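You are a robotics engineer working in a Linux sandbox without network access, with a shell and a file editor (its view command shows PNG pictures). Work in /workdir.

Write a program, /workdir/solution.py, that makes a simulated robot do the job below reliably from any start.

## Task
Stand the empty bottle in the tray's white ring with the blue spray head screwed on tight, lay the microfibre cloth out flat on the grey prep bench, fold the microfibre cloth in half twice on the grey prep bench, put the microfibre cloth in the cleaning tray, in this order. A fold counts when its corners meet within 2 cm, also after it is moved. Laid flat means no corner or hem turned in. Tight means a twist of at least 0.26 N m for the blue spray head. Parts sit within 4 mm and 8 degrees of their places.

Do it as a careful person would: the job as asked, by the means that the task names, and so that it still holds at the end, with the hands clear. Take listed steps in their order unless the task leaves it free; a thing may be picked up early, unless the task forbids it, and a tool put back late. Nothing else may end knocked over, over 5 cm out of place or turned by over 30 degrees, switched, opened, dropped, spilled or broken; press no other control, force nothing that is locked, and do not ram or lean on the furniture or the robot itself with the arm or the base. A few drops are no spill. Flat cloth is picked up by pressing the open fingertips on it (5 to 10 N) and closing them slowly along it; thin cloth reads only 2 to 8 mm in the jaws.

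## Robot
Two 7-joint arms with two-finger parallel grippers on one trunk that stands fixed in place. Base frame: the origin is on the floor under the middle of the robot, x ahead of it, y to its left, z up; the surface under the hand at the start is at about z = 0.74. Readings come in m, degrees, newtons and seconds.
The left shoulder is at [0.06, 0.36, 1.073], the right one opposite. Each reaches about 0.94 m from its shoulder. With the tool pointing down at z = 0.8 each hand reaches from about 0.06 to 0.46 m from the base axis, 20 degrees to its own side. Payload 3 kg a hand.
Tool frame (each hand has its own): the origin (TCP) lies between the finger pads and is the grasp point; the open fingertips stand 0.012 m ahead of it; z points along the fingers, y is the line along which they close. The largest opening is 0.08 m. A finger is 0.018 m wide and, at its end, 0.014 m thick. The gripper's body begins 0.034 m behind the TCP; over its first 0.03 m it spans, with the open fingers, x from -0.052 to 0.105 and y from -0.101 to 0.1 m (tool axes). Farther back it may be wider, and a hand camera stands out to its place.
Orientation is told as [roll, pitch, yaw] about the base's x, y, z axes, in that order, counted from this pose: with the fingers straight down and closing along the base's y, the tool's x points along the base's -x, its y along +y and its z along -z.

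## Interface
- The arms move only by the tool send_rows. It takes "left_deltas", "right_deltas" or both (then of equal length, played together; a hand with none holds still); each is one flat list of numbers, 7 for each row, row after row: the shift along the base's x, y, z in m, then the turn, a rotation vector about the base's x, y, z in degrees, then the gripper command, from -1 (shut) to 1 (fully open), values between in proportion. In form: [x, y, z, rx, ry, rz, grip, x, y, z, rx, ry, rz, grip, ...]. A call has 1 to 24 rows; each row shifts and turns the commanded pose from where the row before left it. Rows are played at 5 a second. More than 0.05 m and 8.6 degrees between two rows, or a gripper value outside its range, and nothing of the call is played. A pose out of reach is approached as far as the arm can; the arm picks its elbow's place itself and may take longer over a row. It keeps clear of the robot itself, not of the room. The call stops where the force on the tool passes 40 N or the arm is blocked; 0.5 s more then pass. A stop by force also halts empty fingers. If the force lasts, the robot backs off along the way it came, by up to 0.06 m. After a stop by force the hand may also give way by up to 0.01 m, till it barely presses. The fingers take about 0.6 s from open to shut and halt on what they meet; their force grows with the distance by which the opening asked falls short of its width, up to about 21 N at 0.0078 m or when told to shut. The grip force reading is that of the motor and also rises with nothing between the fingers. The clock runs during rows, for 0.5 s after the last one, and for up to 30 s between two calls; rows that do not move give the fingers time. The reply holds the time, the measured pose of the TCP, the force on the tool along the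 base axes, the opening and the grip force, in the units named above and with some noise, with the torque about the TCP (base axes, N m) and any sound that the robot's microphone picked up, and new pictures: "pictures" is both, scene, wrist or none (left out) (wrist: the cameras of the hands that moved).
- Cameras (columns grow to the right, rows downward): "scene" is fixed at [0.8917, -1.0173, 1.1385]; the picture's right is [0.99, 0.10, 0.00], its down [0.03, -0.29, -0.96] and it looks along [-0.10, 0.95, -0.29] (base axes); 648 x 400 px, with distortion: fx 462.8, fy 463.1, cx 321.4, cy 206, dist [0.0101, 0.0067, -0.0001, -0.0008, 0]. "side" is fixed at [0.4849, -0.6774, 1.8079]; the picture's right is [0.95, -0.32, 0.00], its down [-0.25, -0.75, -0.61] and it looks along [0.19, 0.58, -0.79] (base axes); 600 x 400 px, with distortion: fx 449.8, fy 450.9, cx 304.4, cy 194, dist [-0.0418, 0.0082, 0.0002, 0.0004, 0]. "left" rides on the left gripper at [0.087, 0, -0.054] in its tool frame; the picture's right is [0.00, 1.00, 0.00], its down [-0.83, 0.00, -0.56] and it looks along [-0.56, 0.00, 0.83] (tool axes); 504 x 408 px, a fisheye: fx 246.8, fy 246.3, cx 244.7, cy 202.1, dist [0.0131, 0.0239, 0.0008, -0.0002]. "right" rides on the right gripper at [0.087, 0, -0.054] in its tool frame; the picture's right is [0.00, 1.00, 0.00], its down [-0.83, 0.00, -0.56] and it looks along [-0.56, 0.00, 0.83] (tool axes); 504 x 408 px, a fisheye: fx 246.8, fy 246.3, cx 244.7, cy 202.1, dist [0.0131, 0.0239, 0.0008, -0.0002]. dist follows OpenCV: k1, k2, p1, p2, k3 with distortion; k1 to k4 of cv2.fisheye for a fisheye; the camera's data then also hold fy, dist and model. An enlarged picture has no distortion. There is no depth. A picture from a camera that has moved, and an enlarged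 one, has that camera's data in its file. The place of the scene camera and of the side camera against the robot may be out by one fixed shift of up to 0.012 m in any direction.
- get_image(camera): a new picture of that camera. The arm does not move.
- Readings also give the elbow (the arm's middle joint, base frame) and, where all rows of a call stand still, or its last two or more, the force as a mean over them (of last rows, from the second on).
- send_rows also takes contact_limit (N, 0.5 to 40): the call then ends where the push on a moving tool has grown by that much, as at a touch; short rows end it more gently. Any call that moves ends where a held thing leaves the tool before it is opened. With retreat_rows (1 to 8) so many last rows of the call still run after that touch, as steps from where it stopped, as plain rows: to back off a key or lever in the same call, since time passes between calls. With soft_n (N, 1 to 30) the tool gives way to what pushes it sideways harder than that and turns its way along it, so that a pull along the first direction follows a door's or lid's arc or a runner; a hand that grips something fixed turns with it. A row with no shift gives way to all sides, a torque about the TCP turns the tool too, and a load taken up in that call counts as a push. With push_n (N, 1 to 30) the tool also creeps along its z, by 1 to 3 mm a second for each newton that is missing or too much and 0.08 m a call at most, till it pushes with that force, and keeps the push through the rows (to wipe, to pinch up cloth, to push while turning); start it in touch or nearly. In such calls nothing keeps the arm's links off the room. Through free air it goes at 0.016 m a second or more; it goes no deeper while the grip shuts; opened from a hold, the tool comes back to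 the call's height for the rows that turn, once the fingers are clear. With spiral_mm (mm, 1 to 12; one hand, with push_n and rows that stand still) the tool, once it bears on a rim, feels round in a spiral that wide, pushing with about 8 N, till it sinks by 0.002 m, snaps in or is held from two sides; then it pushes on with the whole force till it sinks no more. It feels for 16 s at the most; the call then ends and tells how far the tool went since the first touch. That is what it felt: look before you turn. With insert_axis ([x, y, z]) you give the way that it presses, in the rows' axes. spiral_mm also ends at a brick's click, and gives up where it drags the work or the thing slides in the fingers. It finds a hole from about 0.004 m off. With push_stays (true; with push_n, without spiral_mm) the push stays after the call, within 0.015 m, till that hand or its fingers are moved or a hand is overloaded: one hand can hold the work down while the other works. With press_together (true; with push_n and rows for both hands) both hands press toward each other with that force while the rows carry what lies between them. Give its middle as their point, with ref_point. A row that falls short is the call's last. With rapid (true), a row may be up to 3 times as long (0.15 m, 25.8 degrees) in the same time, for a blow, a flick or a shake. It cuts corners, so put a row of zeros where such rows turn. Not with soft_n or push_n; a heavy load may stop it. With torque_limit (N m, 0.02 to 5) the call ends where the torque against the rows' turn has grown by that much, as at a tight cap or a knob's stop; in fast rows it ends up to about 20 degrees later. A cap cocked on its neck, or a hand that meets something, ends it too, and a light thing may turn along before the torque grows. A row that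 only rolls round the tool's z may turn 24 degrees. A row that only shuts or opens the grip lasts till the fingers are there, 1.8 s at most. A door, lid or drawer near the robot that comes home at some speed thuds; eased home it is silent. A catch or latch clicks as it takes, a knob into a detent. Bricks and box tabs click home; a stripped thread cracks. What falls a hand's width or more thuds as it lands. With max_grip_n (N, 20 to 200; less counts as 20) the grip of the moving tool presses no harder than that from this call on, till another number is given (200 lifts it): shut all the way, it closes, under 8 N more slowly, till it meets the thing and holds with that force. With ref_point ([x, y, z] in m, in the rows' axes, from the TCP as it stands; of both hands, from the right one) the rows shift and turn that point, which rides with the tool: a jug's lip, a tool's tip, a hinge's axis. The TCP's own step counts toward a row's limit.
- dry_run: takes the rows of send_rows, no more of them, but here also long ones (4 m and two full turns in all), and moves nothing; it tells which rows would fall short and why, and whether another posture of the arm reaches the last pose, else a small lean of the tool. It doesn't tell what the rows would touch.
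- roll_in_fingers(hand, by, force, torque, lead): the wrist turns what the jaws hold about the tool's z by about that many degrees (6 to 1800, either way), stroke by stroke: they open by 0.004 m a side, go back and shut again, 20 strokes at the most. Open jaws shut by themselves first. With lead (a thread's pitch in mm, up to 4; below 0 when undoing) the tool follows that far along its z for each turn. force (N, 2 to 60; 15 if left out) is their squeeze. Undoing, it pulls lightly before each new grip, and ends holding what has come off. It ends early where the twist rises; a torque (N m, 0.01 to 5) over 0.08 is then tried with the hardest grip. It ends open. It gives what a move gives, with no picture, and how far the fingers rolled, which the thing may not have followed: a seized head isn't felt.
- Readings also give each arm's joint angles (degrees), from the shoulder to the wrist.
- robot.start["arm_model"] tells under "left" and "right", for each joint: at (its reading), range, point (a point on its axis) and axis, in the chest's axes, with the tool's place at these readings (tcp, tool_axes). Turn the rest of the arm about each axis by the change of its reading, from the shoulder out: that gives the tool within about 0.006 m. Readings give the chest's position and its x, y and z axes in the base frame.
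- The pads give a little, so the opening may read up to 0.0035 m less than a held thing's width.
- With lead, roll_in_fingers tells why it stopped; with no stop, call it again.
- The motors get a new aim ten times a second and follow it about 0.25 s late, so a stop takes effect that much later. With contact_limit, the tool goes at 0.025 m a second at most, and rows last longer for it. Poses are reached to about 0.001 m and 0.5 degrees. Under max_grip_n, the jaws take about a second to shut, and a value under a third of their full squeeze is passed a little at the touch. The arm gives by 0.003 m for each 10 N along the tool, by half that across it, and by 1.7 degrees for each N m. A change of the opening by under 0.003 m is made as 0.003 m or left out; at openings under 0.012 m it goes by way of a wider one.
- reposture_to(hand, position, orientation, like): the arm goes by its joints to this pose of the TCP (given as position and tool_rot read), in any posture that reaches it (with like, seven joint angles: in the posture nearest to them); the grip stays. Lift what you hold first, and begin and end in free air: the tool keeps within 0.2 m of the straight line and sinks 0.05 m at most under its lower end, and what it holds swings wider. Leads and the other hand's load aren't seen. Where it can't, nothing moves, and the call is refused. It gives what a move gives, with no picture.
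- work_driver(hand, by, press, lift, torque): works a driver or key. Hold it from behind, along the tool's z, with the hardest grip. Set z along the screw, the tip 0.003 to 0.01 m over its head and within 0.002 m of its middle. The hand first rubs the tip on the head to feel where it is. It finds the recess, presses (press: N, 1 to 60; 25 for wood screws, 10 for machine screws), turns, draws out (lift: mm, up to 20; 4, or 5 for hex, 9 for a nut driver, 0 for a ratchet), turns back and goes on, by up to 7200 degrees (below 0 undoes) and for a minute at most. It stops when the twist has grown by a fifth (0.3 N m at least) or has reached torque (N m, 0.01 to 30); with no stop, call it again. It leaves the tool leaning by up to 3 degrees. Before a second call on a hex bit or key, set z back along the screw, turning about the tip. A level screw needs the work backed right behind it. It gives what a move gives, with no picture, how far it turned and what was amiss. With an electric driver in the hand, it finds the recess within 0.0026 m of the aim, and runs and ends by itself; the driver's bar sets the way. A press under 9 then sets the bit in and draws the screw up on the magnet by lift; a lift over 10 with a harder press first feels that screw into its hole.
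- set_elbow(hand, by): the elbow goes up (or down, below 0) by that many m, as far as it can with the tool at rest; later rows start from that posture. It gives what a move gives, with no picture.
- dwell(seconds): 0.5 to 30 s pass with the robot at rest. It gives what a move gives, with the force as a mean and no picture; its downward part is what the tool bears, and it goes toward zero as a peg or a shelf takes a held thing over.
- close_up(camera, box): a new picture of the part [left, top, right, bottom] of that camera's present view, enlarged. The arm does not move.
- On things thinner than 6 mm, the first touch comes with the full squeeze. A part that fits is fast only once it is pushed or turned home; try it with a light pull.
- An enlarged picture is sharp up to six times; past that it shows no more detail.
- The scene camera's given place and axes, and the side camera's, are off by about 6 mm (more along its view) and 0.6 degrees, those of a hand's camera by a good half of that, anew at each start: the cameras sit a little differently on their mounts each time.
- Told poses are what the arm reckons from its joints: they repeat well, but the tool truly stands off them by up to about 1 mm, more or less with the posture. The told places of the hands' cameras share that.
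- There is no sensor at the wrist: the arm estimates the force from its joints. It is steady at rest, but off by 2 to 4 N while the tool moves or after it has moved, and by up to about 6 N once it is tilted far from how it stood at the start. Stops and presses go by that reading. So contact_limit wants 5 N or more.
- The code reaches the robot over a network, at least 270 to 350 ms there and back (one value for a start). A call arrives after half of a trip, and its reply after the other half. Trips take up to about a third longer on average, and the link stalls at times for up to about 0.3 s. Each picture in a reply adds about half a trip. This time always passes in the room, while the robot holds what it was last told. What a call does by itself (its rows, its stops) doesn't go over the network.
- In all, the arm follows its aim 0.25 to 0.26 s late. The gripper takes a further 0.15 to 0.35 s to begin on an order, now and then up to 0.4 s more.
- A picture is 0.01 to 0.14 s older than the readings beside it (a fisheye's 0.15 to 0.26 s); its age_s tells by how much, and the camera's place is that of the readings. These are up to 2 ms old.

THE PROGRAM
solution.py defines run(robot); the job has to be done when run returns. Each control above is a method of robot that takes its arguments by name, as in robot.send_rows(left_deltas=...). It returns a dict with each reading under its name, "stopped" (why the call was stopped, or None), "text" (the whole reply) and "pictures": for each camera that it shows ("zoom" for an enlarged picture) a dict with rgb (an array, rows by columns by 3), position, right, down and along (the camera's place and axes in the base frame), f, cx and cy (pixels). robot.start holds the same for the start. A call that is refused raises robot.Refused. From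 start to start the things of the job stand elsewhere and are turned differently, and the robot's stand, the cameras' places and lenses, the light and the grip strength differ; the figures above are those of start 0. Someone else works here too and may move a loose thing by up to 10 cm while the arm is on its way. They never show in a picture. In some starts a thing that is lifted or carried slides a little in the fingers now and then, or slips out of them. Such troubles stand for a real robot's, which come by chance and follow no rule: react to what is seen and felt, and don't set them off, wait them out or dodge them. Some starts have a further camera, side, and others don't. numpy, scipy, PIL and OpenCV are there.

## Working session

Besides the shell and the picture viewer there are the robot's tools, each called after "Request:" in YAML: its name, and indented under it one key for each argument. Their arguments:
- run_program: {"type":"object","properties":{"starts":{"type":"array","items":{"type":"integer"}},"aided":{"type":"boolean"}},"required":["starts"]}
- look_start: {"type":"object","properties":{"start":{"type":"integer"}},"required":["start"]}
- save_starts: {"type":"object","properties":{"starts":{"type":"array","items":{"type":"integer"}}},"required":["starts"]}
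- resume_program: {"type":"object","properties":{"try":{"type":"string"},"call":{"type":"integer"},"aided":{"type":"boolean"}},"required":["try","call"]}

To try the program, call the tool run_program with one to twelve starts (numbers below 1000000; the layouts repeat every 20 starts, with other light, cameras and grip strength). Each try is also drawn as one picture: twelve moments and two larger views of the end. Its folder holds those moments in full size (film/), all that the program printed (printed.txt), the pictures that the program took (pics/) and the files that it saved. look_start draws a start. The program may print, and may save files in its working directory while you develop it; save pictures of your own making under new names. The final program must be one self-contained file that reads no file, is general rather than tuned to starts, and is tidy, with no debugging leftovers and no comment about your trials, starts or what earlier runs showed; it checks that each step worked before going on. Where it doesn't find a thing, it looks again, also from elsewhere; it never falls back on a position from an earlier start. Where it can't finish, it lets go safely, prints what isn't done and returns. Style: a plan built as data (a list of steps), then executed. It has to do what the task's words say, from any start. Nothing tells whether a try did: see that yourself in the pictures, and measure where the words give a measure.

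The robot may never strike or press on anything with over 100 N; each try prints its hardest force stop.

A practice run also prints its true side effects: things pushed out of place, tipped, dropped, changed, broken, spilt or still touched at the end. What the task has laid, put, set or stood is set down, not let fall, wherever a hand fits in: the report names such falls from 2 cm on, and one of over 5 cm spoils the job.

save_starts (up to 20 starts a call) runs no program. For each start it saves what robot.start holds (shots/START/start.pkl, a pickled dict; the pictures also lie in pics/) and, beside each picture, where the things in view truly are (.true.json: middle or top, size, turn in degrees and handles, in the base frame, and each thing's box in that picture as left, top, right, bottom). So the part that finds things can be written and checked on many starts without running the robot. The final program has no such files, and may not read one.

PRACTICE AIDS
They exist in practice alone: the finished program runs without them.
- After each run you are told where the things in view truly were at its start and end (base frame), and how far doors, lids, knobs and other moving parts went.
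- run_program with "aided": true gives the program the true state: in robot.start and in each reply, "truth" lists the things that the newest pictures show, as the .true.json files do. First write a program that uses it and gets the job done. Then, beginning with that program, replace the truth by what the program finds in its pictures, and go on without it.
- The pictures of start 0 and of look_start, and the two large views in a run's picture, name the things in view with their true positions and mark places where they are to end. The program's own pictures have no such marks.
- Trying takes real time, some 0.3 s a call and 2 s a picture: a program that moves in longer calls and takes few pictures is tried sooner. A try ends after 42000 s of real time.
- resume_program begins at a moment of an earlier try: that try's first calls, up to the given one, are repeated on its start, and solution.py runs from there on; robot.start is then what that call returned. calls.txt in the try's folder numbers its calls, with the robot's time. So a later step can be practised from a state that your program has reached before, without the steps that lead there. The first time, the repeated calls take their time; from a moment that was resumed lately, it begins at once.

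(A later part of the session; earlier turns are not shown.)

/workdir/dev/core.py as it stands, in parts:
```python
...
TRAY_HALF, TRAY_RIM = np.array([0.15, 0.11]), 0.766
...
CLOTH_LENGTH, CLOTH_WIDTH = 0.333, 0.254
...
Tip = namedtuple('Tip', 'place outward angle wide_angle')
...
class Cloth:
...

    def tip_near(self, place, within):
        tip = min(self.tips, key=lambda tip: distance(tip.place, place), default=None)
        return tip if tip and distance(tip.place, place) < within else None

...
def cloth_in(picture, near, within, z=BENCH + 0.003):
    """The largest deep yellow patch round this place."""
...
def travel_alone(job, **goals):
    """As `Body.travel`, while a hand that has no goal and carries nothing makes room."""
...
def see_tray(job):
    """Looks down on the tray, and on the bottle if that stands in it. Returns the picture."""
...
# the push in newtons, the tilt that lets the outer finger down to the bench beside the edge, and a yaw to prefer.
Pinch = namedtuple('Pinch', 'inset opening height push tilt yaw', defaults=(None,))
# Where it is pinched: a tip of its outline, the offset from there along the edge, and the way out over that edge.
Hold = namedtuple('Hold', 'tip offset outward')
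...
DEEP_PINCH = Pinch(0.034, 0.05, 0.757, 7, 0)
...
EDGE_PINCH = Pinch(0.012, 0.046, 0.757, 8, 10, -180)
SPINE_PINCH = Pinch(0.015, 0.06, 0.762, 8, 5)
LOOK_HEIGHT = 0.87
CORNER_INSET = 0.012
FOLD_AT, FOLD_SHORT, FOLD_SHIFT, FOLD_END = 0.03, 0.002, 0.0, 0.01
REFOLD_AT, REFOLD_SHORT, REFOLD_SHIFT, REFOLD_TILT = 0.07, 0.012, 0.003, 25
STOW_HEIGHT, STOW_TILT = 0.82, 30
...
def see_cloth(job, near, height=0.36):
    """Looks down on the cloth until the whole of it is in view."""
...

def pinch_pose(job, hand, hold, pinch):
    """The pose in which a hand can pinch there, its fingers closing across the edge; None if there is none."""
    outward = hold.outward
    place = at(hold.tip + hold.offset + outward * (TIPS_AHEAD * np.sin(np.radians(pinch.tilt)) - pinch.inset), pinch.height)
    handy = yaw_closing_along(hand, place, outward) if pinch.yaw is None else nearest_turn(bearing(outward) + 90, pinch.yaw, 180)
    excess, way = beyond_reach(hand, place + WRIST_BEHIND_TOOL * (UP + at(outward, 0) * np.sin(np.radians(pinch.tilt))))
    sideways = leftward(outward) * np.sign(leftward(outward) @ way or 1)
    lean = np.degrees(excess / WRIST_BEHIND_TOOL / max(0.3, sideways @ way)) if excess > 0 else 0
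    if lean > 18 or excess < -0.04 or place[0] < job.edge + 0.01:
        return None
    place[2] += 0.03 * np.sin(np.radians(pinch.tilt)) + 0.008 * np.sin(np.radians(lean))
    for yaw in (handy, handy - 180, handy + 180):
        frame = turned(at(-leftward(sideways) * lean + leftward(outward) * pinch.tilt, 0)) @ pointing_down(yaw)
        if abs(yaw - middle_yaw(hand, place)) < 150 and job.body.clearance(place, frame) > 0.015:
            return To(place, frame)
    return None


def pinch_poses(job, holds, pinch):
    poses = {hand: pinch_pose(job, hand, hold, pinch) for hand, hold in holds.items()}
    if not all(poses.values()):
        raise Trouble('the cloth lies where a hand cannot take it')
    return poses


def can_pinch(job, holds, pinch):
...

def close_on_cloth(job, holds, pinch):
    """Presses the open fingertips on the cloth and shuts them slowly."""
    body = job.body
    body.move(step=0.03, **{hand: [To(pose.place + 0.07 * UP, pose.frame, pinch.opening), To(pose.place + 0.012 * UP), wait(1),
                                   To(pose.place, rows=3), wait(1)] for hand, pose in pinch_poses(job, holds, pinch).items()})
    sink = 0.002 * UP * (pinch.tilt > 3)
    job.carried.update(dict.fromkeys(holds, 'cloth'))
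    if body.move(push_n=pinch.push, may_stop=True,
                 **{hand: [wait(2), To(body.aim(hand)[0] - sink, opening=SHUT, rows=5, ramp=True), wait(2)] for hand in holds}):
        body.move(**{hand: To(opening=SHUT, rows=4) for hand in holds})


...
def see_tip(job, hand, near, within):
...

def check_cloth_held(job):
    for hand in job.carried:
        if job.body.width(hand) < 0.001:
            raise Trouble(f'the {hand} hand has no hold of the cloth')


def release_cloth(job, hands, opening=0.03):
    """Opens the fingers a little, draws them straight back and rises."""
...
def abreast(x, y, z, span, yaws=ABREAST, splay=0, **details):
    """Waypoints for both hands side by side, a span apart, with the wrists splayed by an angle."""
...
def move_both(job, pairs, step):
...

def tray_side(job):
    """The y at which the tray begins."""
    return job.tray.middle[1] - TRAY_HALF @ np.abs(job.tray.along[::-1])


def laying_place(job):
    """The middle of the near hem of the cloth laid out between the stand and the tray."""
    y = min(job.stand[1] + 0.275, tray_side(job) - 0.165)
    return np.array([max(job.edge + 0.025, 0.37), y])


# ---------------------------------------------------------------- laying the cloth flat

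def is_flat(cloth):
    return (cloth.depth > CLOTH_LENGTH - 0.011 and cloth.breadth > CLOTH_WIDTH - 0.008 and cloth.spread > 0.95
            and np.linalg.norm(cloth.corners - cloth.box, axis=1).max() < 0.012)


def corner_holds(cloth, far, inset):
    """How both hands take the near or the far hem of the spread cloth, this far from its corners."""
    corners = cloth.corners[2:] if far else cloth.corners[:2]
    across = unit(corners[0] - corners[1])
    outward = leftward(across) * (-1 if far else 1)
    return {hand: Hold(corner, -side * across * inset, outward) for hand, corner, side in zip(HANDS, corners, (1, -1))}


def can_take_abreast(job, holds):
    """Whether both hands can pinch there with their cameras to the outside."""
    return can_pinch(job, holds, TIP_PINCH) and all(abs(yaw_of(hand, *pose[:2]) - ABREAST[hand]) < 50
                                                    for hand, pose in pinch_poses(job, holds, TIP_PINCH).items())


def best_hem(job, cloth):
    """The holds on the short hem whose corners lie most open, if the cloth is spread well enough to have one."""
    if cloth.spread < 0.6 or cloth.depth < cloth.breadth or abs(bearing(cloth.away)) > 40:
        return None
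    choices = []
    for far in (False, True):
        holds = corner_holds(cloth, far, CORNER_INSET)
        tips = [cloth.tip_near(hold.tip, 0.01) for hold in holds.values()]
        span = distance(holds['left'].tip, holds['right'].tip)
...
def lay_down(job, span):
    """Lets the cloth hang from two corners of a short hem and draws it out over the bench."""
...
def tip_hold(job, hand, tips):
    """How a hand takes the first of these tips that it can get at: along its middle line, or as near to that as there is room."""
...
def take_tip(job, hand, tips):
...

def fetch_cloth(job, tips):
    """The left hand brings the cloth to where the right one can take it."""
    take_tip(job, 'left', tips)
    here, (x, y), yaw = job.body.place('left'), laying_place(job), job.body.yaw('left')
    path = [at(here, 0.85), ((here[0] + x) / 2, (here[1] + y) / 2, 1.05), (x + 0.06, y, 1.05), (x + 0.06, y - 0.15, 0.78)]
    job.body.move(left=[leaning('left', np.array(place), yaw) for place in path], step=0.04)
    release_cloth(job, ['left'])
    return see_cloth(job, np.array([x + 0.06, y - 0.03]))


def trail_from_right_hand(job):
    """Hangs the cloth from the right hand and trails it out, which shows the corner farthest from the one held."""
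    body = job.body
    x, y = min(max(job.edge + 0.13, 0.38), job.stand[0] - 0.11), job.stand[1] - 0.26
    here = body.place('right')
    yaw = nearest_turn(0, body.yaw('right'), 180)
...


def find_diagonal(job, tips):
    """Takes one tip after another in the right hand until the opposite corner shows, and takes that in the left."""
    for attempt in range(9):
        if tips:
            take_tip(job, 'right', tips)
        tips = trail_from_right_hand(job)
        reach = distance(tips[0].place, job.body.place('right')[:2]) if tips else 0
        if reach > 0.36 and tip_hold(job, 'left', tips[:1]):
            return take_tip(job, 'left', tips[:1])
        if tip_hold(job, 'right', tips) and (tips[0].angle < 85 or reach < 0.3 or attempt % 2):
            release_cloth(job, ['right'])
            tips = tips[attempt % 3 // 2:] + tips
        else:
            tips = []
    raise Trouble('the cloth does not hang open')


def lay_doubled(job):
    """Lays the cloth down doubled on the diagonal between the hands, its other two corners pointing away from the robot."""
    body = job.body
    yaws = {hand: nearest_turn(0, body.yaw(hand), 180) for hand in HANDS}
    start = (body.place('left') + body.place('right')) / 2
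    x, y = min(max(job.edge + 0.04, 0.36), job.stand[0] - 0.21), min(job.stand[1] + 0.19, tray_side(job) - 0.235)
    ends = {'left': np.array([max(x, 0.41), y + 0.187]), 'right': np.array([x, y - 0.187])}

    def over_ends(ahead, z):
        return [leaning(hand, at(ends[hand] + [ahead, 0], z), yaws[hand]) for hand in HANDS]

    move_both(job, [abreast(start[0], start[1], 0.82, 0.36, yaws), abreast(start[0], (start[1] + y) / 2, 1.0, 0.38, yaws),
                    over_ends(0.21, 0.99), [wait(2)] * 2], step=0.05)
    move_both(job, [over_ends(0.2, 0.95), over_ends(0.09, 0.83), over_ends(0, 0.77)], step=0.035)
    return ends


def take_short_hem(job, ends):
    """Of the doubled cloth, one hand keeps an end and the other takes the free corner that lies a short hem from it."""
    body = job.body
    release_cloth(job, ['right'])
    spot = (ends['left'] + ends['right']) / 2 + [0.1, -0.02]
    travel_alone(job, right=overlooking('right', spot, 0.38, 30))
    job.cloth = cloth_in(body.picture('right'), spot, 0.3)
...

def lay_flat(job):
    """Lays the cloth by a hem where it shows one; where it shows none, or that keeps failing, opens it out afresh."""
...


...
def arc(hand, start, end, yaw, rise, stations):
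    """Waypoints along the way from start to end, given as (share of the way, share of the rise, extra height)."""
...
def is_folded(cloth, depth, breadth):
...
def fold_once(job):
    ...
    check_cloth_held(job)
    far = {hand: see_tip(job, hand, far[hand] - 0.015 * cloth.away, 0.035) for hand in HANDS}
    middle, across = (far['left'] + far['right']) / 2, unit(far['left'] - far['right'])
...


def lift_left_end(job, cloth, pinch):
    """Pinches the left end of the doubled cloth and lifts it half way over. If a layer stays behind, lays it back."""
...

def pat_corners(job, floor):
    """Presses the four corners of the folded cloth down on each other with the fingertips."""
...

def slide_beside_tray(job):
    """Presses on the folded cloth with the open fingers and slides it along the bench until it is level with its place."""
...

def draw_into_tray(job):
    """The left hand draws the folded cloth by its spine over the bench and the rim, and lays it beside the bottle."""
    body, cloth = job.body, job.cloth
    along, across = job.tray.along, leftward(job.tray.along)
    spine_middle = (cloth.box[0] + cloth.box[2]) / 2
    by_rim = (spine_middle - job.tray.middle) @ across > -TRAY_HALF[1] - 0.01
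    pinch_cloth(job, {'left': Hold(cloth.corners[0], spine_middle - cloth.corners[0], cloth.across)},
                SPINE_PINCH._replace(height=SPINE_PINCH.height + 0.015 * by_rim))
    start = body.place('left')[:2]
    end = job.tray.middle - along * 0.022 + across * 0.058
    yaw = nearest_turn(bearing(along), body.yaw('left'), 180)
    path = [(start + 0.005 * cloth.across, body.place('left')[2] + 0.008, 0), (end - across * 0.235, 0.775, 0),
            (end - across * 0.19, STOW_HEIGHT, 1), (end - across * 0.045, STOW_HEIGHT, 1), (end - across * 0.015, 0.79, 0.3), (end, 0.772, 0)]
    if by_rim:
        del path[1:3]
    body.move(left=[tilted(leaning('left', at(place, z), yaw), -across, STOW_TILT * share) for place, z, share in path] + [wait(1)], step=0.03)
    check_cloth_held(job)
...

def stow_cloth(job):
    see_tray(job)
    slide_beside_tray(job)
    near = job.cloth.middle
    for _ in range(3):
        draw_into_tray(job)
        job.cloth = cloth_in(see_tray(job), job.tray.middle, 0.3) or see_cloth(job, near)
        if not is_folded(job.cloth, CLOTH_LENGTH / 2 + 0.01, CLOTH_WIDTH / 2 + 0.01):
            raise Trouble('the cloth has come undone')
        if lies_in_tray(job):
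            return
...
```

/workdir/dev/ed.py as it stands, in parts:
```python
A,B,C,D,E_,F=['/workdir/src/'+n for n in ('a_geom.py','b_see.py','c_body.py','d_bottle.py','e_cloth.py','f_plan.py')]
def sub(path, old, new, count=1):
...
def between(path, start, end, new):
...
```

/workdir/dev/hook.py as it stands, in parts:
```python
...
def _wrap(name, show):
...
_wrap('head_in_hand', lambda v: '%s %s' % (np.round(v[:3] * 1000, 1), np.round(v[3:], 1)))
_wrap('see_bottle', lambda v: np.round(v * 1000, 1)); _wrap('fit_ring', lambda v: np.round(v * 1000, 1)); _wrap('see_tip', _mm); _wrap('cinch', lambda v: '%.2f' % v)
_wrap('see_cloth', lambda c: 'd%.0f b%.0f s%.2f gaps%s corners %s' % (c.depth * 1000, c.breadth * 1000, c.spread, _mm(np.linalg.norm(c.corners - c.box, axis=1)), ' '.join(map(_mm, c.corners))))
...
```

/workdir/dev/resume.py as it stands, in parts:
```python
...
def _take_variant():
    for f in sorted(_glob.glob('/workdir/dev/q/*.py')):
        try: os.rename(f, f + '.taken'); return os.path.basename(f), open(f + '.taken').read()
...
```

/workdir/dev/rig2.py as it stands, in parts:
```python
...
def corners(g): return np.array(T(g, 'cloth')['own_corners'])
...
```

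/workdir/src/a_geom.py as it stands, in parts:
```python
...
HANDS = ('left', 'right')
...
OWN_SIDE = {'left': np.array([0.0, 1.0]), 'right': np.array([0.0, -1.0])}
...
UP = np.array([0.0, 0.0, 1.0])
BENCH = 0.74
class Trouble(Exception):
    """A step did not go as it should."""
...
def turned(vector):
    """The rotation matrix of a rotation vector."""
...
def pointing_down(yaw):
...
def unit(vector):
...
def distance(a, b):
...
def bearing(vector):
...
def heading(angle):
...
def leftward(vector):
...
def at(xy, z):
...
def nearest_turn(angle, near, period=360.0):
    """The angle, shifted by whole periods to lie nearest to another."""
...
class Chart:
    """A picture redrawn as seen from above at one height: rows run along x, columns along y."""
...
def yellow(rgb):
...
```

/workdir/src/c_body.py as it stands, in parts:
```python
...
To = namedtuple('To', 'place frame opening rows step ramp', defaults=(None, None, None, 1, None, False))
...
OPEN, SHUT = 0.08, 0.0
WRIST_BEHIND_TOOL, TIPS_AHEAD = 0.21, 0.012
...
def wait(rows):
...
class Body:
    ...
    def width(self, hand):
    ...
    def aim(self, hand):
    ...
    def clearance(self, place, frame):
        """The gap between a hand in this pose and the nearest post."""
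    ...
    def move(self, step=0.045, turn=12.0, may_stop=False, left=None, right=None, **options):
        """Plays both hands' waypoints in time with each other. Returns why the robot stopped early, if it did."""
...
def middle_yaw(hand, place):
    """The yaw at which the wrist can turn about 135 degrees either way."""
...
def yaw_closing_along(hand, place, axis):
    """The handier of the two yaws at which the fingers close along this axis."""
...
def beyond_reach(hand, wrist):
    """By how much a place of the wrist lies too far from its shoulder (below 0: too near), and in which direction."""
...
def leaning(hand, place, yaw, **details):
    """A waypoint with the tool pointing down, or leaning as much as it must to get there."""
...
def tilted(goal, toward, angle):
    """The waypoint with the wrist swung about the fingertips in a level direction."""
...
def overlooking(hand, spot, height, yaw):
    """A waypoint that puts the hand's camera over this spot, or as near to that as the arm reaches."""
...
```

View /workdir/view/m.png

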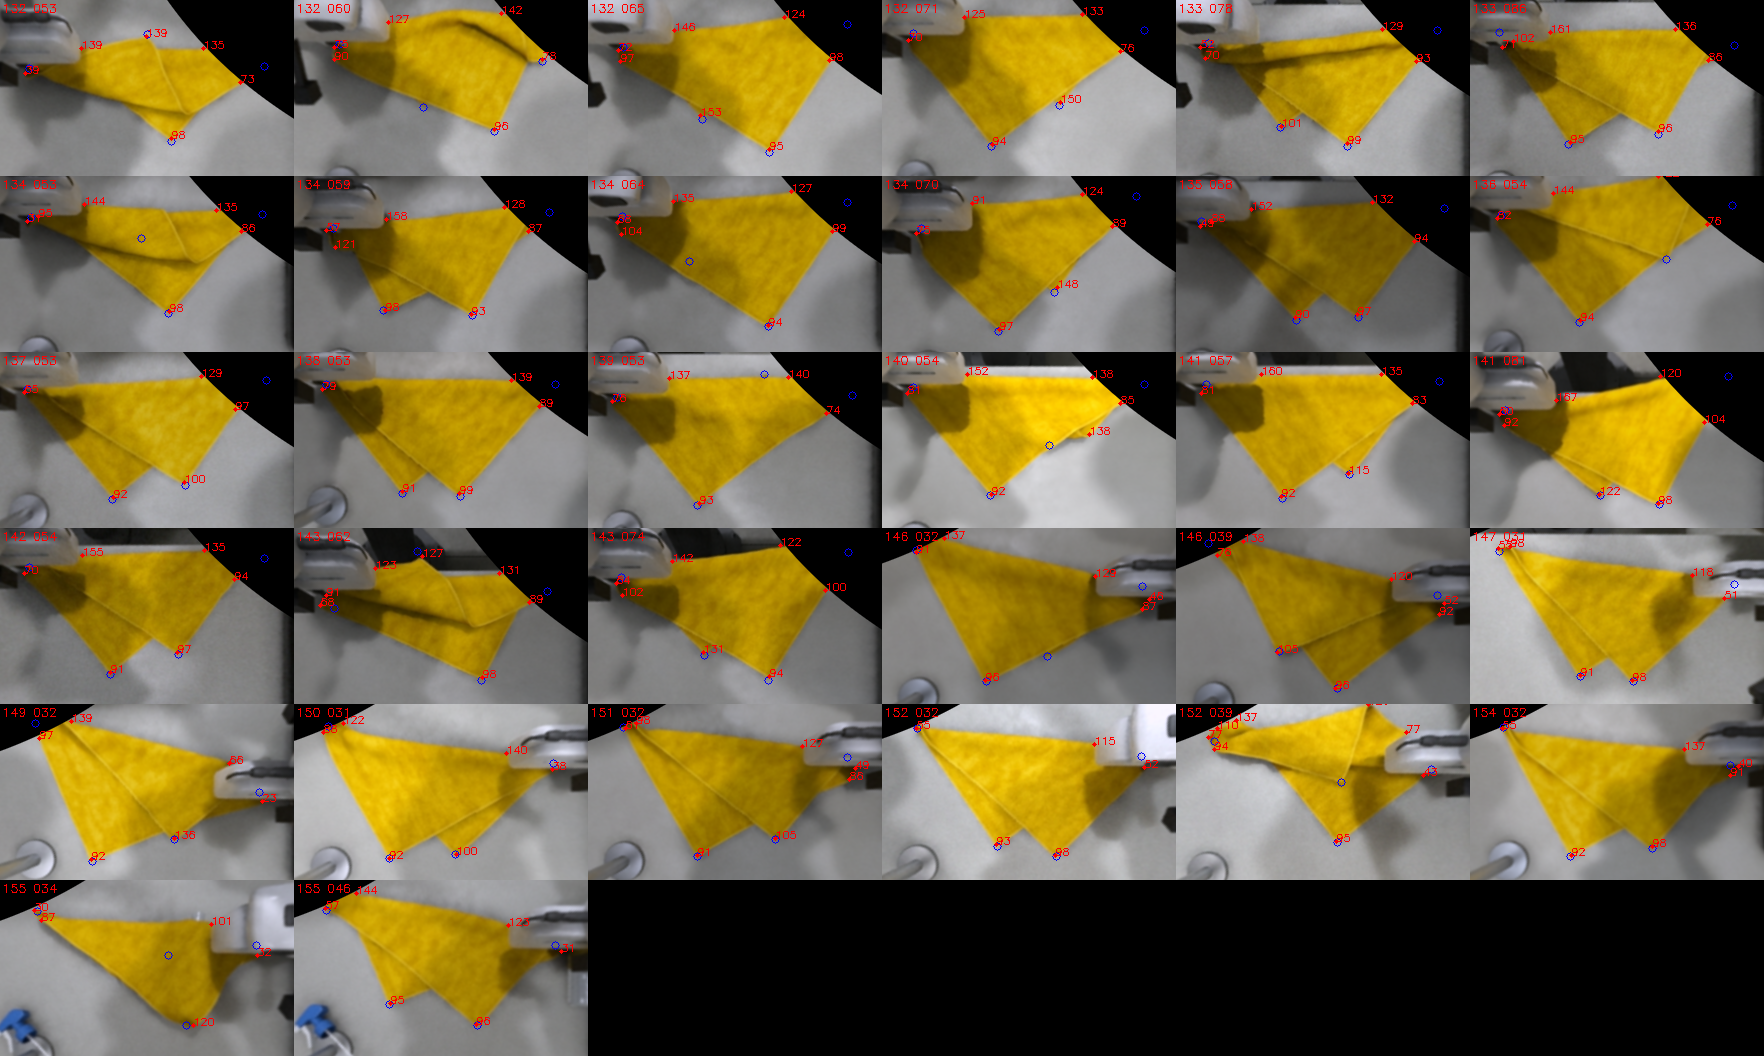

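```bash
cd /workdir; cp -r src /tmp/src_032; cat dev/ed.py; cat > /tmp/e.py <<'E'
import sys; sys.path.insert(0,'/workdir/dev')
from ed import *
# ---- seeing edges
sub(B, '''    def tip_near(self, place, within):''', '''    def reach(self, near, outward):
        """By how much the outline stands out beyond this place, which is close to an edge."""
        out, along = ((self.outline - near) @ np.stack([outward, leftward(outward)], 1)).T
        edge = out[(np.abs(out) < 0.035) & (np.abs(along) < 0.01)]
        if not len(edge):
            raise Trouble('the cloth is not where it was')
        return np.percentile(edge, 60)

    def corner_of(self, hold):
        """Where the edge of a hold, taken at the hold itself, meets the next edge."""
        along = -unit(hold.offset)
        return (hold.tip + hold.outward * self.reach(hold.tip + hold.offset, hold.outward)
                + along * self.reach(hold.tip - 0.018 * hold.outward, along))

    def tip_near(self, place, within):''')
sub(E_, '''Pinch = namedtuple('Pinch', 'inset opening height push tilt yaw', defaults=(None,))''', '''Pinch = namedtuple('Pinch', 'inset opening height push tilt yaw', defaults=(None,))''')
sub(E_, '''SPINE_PINCH = Pinch(0.015, 0.06, 0.762, 8, 5)
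''', '''SPINE_PINCH = Pinch(0.015, 0.06, 0.762, 8, 5)
HEAP_PINCH = Pinch(0.0, 0.06, 0.785, 6, 0)
''')
sub(E_, 'FOLD_AT, FOLD_SHORT, FOLD_SHIFT, FOLD_END = 0.03, 0.002, 0.0, 0.01', 'FOLD_AT, FOLD_SHORT, FOLD_SHIFT, FOLD_END = 0.03, -0.001, 0.01, 0.01')
sub(E_, '= 0.07, 0.012, 0.003, 25', '= 0.07, 0.0, 0.007, 25')
between(E_, 'def pinch_pose(job', 'def pinch_poses(', '''def tray_side(job):
    """The y at which the tray begins."""
    return job.tray.middle[1] - TRAY_HALF @ np.abs(job.tray.along[::-1])


def outside_tray(job, places):
    """How far these places lie outside the tray's rim."""
    along = job.tray.along
    return (np.abs((places - job.tray.middle) @ np.stack([along, leftward(along)], 1)) - TRAY_HALF).max(-1)


def has_room(job, hand, place, outward, pinch):
    """Whether both fingers come down on the bench or on the tray's floor, and within the hand's own part of the bench."""
    fingers = place[:2] + np.outer([-1, 1], outward) * (pinch.opening / 2 + 0.014)
    rim = outside_tray(job, fingers)
    return (place[0] > job.edge + 0.01 and (rim.min() > 0 or rim.max() < -0.025)
            and (hand == 'left' or place[1] < tray_side(job) - 0.075))


def pinch_pose(job, hand, hold, pinch):
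    """The pose in which a hand can pinch there, its fingers closing across the edge; None if there is none.

    The wrist leans along the edge where the place is far off, or where the other hand holds the cloth close by.
    """
    outward = hold.outward
    place = at(hold.tip + hold.offset + outward * (TIPS_AHEAD * np.sin(np.radians(pinch.tilt)) - pinch.inset), pinch.height)
    handy = yaw_closing_along(hand, place, outward) if pinch.yaw is None else nearest_turn(bearing(outward) + 90, pinch.yaw, 180)
    excess, way = beyond_reach(hand, place + WRIST_BEHIND_TOOL * (UP + at(outward, 0) * np.sin(np.radians(pinch.tilt))))
    neighbours = [job.body.place(other)[:2] - place[:2] for other in job.carried
                  if other != hand and distance(job.body.place(other)[:2], place[:2]) < 0.26]
    sideways = leftward(outward) * np.sign(leftward(outward) @ (neighbours + [way])[0] or 1)
    lean = max(np.degrees(excess / WRIST_BEHIND_TOOL / max(0.3, sideways @ way)), 14 * len(neighbours))
    if lean > 18 or excess < -0.04 or not has_room(job, hand, place, outward, pinch):
        return None
    place[2] += 0.03 * np.sin(np.radians(pinch.tilt)) + 0.008 * np.sin(np.radians(lean))
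    for yaw in (handy, handy - 180, handy + 180):
        frame = turned(at(-leftward(sideways) * lean + leftward(outward) * pinch.tilt, 0)) @ pointing_down(yaw)
        if abs(yaw - middle_yaw(hand, place)) < 150 and job.body.clearance(place, frame) > 0.015:
            return To(place, frame)
    return None


''')
between(E_, 'def close_on_cloth(', 'def check_cloth_held(', '''def hover(job, holds, pinch):
    travel_alone(job, **{hand: To(at(pose.place, LOOK_HEIGHT), pose.frame, OPEN)
                         for hand, pose in pinch_poses(job, holds, pinch).items()})


def close_on_cloth(job, holds, pinch):
    """Presses the open fingertips on the cloth and shuts them slowly."""
    body = job.body
    body.move(step=0.03, **{hand: [To(pose.place + 0.07 * UP, pose.frame, pinch.opening), To(pose.place + 0.012 * UP), wait(1),
                                   To(pose.place, rows=3), wait(1)] for hand, pose in pinch_poses(job, holds, pinch).items()})
    settling, sink = wait(10 if pinch is HEAP_PINCH else 2), 0.002 * UP * (pinch.tilt > 3)
    job.carried.update(dict.fromkeys(holds, 'cloth'))
    if body.move(push_n=pinch.push, may_stop=True,
                 **{hand: [settling, To(body.aim(hand)[0] - sink, opening=SHUT, rows=5, ramp=True), wait(2)] for hand in holds}):
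        body.move(**{hand: To(opening=SHUT, rows=4) for hand in holds})


def cloth_round(picture, near, within):
    if not (part := cloth_in(picture, near, within)):
        raise Trouble('the cloth is not where it was')
    return part


def tip_in(picture, near, within=0.045):
    """The tip of the outline that is most like a corner at this place."""
    tips = [tip for tip in cloth_round(picture, near, within + 0.05).tips if distance(tip.place, near) < within]
    if not tips:
        raise Trouble('the cloth is not where it was')
    return min(tips, key=lambda tip: distance(tip.place, near) + max(tip.angle, 100) / 2000).place


def corner_in(picture, hold):
    """The corner of a hold as this picture shows it: by its tip where the hold is close to that, else by its edges."""
    length = np.linalg.norm(hold.offset)
    if length < 0.04:
        return tip_in(picture, hold.tip)
    return cloth_round(picture, hold.tip + hold.offset / 2, length / 2 + 0.05).corner_of(hold)


def pinch_cloth(job, holds, pinch):
    """Pinches the cloth with one hand or both, after a look from close by. A hand that misses takes more cloth next time.

    Returns the holds as they were found to be.
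    """
    body, holds, missing = job.body, dict(holds), list(holds)
    wider = pinch._replace(inset=pinch.inset + 0.005, opening=pinch.opening + 0.006, tilt=max(pinch.tilt, 5))
    for pinch in (pinch, wider, DEEP_PINCH._replace(height=pinch.height, yaw=pinch.yaw)):
        hover(job, {hand: holds[hand] for hand in missing}, pinch)
        for hand in missing:
            holds[hand] = holds[hand]._replace(tip=corner_in(body.picture(hand), holds[hand]))
        close_on_cloth(job, {hand: holds[hand] for hand in missing}, pinch)
        missing = [hand for hand in missing if body.width(hand) < 0.001]
        if not missing:
            return holds
        body.move(**{hand: To(body.place(hand) + 0.02 * UP) for hand in missing})
    raise Trouble('the cloth does not come between the fingers')


''')
sub(E_, '''def tray_side(job):
    """The y at which the tray begins."""
    return job.tray.middle[1] - TRAY_HALF @ np.abs(job.tray.along[::-1])


def laying_place''', 'def laying_place')
sub(E_, 'tray_side(job) - 0.165)', 'tray_side(job) - 0.172)')
between(E_, 'def fetch_cloth(', 'def trail_from_right_hand(', '''def fetch_cloth(job, cloth):
    """The left hand takes the cloth by its middle and brings it to where the right one can get at it."""
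    body = job.body
    inner = sorted(((place + cloth.middle) / 2 for place in cloth.outline[::40]), key=lambda place: distance(place, cloth.middle))
    choices = ({'left': Hold(place, np.zeros(2), heading(angle))} for place in [cloth.middle] + inner for angle in (90, 0, 45, -45))
    if not (holds := next((holds for holds in choices if can_pinch(job, holds, HEAP_PINCH)), None)):
        raise Trouble('the cloth lies where no hand can take it')
    hover(job, holds, HEAP_PINCH)
    close_on_cloth(job, holds, HEAP_PINCH)
    here, (x, y), yaw = body.place('left'), laying_place(job), body.yaw('left')
    path = [at(here, 0.9), (here[0], (3 * here[1] + y) / 4, 1.05), (x + 0.06, y, 1.05), (x + 0.06, y - 0.12, 0.79)]
    body.move(left=[leaning('left', np.array(place), yaw) for place in path], step=0.04)
    release_cloth(job, ['left'], 0.04)
    return see_cloth(job, np.array([x + 0.06, y - 0.03]))


''')
between(E_, 'def find_diagonal(', 'def lay_flat(', '''def find_diagonal(job, tips):
    """Takes one tip after another in the right hand until the opposite corner shows, and takes that in the left."""
    for attempt in range(9):
        if tips:
            take_tip(job, 'right', tips)
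        fresh, tips = bool(tips), trail_from_right_hand(job)
        reach = distance(tips[0].place, job.body.place('right')[:2]) if tips else 0
        if reach > (0.36 if fresh else 0.325) and tip_hold(job, 'left', tips[:1]):
            return take_tip(job, 'left', tips[:1])
        if tip_hold(job, 'right', tips) and (reach < 0.28 or not fresh):
            release_cloth(job, ['right'])
            tips = tips[attempt % 3 // 2:] + tips
        else:
            tips = []
    raise Trouble('the cloth does not hang open')


def lay_doubled(job):
    """Draws the diagonal between the hands taut and lays the cloth down doubled on it, its free corners pointing away."""
    body = job.body
    yaws = {hand: nearest_turn(0, body.yaw(hand), 180) for hand in HANDS}
    start = (body.place('left') + body.place('right')) / 2
    span = min(distance(body.place('left'), body.place('right')), 0.36)
    x = min(max(job.edge + 0.04, 0.35), job.stand[0] - 0.225)
    middle = np.array([x + 0.045, min(job.stand[1] + 0.19, tray_side(job) - 0.24)])
    line = unit([max(0.09, 0.43 - x), 0.37])

    def over_ends(ahead, z):
        return [leaning(hand, at(middle + line * side * span / 2 + [ahead, 0], z), yaws[hand]) for hand, side in zip(HANDS, (1, -1))]

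    move_both(job, [[To(at(body.place(hand), 0.82)) for hand in HANDS], abreast(start[0], (start[1] + middle[1]) / 2, 1.0, span, yaws),
                    over_ends(0.21, 1.0), [wait(1)] * 2], step=0.05)
    span = 0.4
    body.move(contact_limit=7, may_stop=True, **dict(zip(HANDS, over_ends(0.21, 1.0))))
    span = distance(body.place('left'), body.place('right')) - 0.012
    move_both(job, [over_ends(0.2, 0.96), over_ends(0.07, 0.825), over_ends(0, 0.77)], step=0.035)
    return {hand: body.place(hand)[:2] for hand in HANDS}


def take_short_hem(job, ends):
    """Of the doubled cloth, one hand keeps an end and the other takes the free corner that lies a short hem from it."""
    body = job.body
    release_cloth(job, ['right'])
    spot = (ends['left'] + ends['right']) / 2 + [0.1, -0.04]
    travel_alone(job, right=overlooking('right', spot, 0.38, 30))
    job.cloth = cloth_round(body.picture('right'), spot, 0.3)
    for keeper, taker in (HANDS, HANDS[::-1]):
        peaks = [tip for tip in job.cloth.tips if tip.wide_angle < 125 and (tip.place - ends[keeper]) @ leftward(unit(ends['right'] - ends['left'])) > 0.08
                 and 0.16 < distance(tip.place, ends[keeper]) < min(0.255, distance(tip.place, ends[taker]))]
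        if tip_hold(job, taker, peaks):
            break
    else:
        raise Trouble('no corner of the doubled cloth lies free')
    if keeper not in job.carried:
        release_cloth(job, [taker])
        outward = unit(ends[keeper] - job.cloth.outline.mean(0))
        take_tip(job, keeper, [Tip(ends[keeper] + 0.02 * outward, outward, 90, 90)])
    aside = leaning(keeper, at(body.place(keeper), 0.795), bearing(peaks[0].place - ends[keeper]))
    body.move(**{keeper: [To(aside.place), tilted(aside, OWN_SIDE[keeper], 22)]})
    take_tip(job, taker, peaks)


def open_out(job, cloth):
    """From a heap to a short hem in both hands, by way of a diagonal, and from there flat on the bench."""
    body = job.body
    tips = sorted(cloth.tips, key=lambda tip: distance(tip.place, laying_place(job)) + tip.angle / 1500)
    if not tip_hold(job, 'right', tips):
        return fetch_cloth(job, cloth)
    find_diagonal(job, tips)
    take_short_hem(job, lay_doubled(job))
    x, y = laying_place(job)
    span = np.clip(distance(body.place('left'), body.place('right')), 0.19, 0.21)
    move_both(job, [[To(at(body.place(hand), 0.83), body.aim(hand)[1]) for hand in HANDS],
                    abreast(x + 0.05, y, 1.0, span, splay=18)], step=0.05)
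    return lay_down(job, CLOTH_WIDTH - 0.026)


''')
sub(E_, "far = {hand: see_tip(job, hand, far[hand] - 0.015 * cloth.away, 0.035) for hand in HANDS}", "far = {hand: tip_in(body.picture(hand), far[hand] - 0.015 * cloth.away) for hand in HANDS}")
between(E_, 'def lift_left_end(', 'def pat_corners(', '''def end_holds(cloth):
    """Where the doubled cloth's left end is to be pinched, and the place across from that on its right end."""
    holds = [Hold(cloth.corners[2], -cloth.away * REFOLD_AT, cloth.across), Hold(cloth.corners[3], -cloth.away * REFOLD_AT, -cloth.across)]
    return [hold._replace(tip=cloth.corner_of(hold)) for hold in holds]


def lift_left_end(job, hold, pinch):
    """Pinches the left end of the doubled cloth and lifts it half way over. If a layer stays behind, lays it back."""
    body, across = job.body, hold.outward
    corner = pinch_cloth(job, {'left': hold}, pinch)['left'].tip
    start = body.tips('left')[:2]
    path = arc('left', start, start - across * (CLOTH_WIDTH - 0.05), body.yaw('left'), 0.102,
               ((0, 0, 0.008), (0.08, 0, 0.032), (0.3, 0.85, 0), (0.5, 1, 0)))
    body.move(left=path[1:] + [wait(1)], step=0.03)
    picture = body.picture('left')
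    spot = corner + 0.012 * (leftward(across) - across)
    if body.width('left') > 0.001 and yellow(Chart(picture, spot - 0.005, spot + 0.005, BENCH, 0.001).rgb).mean() < 0.3:
        return start, corner, picture
    body.move(left=path[-2::-1], step=0.03, may_stop=True)
    release_cloth(job, ['left'], 0.04)
    return None


def fold_again(job):
    """The left hand carries the left end over to the right one, which is sighted again from the top of the arc."""
    body, cloth = job.body, job.cloth
    for deeper in (0, 0.004, 0.008):
        left_end, right_end = end_holds(cloth)
        if lifted := lift_left_end(job, left_end, EDGE_PINCH._replace(inset=EDGE_PINCH.inset + deeper)):
            break
        cloth = see_cloth(job, cloth.middle, 0.3)
    else:
        raise Trouble('the lower layer does not come between the fingers')
    start, left_corner, picture = lifted
    across, away = cloth.across, cloth.away
    corner = corner_in(picture, right_end._replace(tip=right_end.tip + 0.01 * across))
    overhang = (left_corner - right_end.tip - start + corner) @ across
    end = corner - away * (REFOLD_AT - REFOLD_SHIFT) + across * (overhang + REFOLD_SHORT)
    path = arc('left', start, end, body.yaw('left'), 0.102, ((0.7, 0.85, 0), (0.92, 0, 0.042), (1, 0, 0.018 + REFOLD_TILT / 5000)))
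    body.move(left=[tilted(goal, -across, REFOLD_TILT * share) for goal, share in zip(path, (0.5, 1, 1))] + [wait(1)], step=0.03)
    check_cloth_held(job)
    release_cloth(job, ['left'], 0.04)
    if not is_folded(see_cloth(job, corner - away * CLOTH_LENGTH / 4 + across * CLOTH_WIDTH / 4, 0.28), CLOTH_LENGTH / 2, CLOTH_WIDTH / 2):
        raise Trouble('the corners of the second fold do not meet')


''')
between(E_, 'def pat_corners(', 'def slide_beside_tray(', '')
between(E_, 'def draw_into_tray(', 'def stow_cloth(', '''def draw_into_tray(job):
    """The left hand draws the folded cloth by its spine over the bench and the rim, and lays it beside the bottle."""
    body, cloth = job.body, job.cloth
    along, across = job.tray.along, leftward(job.tray.along)
    pinch_cloth(job, {'left': Hold(cloth.box[0], cloth.away * cloth.depth / 2, cloth.across)}, SPINE_PINCH)
    start = body.place('left')[:2]
    end = job.tray.middle - along * 0.022 + across * 0.066
    yaw = nearest_turn(bearing(along), body.yaw('left'), 180)
    path = [(start + 0.005 * cloth.across, body.place('left')[2] + 0.008, 0), (end - across * 0.243, 0.775, 0),
            (end - across * 0.198, STOW_HEIGHT, 1), (end - across * 0.045, STOW_HEIGHT, 1), (end - across * 0.015, 0.79, 0.3), (end, 0.772, 0)]
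    body.move(left=[tilted(leaning('left', at(place, z), yaw), -across, STOW_TILT * share) for place, z, share in path] + [wait(1)], step=0.03)
    check_cloth_held(job)
    release_cloth(job, ['left'], 0.04)


''')
s=open(E_).read(); s=s[:s.index('def stow_cloth(')]+'''def stow_cloth(job):
    see_tray(job)
    slide_beside_tray(job)
    draw_into_tray(job)
    job.cloth = cloth_round(see_tray(job), job.tray.middle, 0.3)
    if not is_folded(job.cloth, CLOTH_LENGTH / 2 + 0.01, CLOTH_WIDTH / 2 + 0.01):
        raise Trouble('the cloth has come undone')
    if outside_tray(job, job.cloth.outline).max() > 0.003:
        raise Trouble('the cloth hangs over the rim of the tray')
'''; open(E_,'w').write(s)
sub('/workdir/dev/hook.py', "_wrap('see_tip', _mm)", "_wrap('corner_in', _mm)")
E
python /tmp/e.py; grep -n "tray" runs/032_start147/log.txt | tail -4 | cut -c1-150
```

```text
A,B,C,D,E_,F=['/workdir/src/'+n for n in ('a_geom.py','b_see.py','c_body.py','d_bottle.py','e_cloth.py','f_plan.py')]
def sub(path, old, new, count=1):
    s=open(path).read(); assert old in s, (path, old[:70]); open(path,'w').write(s.replace(old,new,count))
def between(path, start, end, new):
    s=open(path).read(); a=s.index(start); b=s.index(end,a+1) if end else len(s); open(path,'w').write(s[:a]+new+s[b:])
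127:257 stow_cloth/draw_into_tray L(502 621 769) y-2 w6.8 R(429 -360 1077) y30 w79.8 (583 527 14) (582 521 6) (579 541 16) (571 521 17) 0.25 top40
128:260 draw_into_tray/release_cloth L(502 621 879) y-2 w39.9 R(429 -360 1077) y30 w79.8 (582 513 13) (580 507 6) (579 527 16) (570 507 17) 0.26 top38
130:263 PIC 052_see_tray left
131:## tray t262 z6 (2 6 13) (-10 0 17) (-1 20 16) xy 21 3d 22 top38 d181 b141 a-1
```

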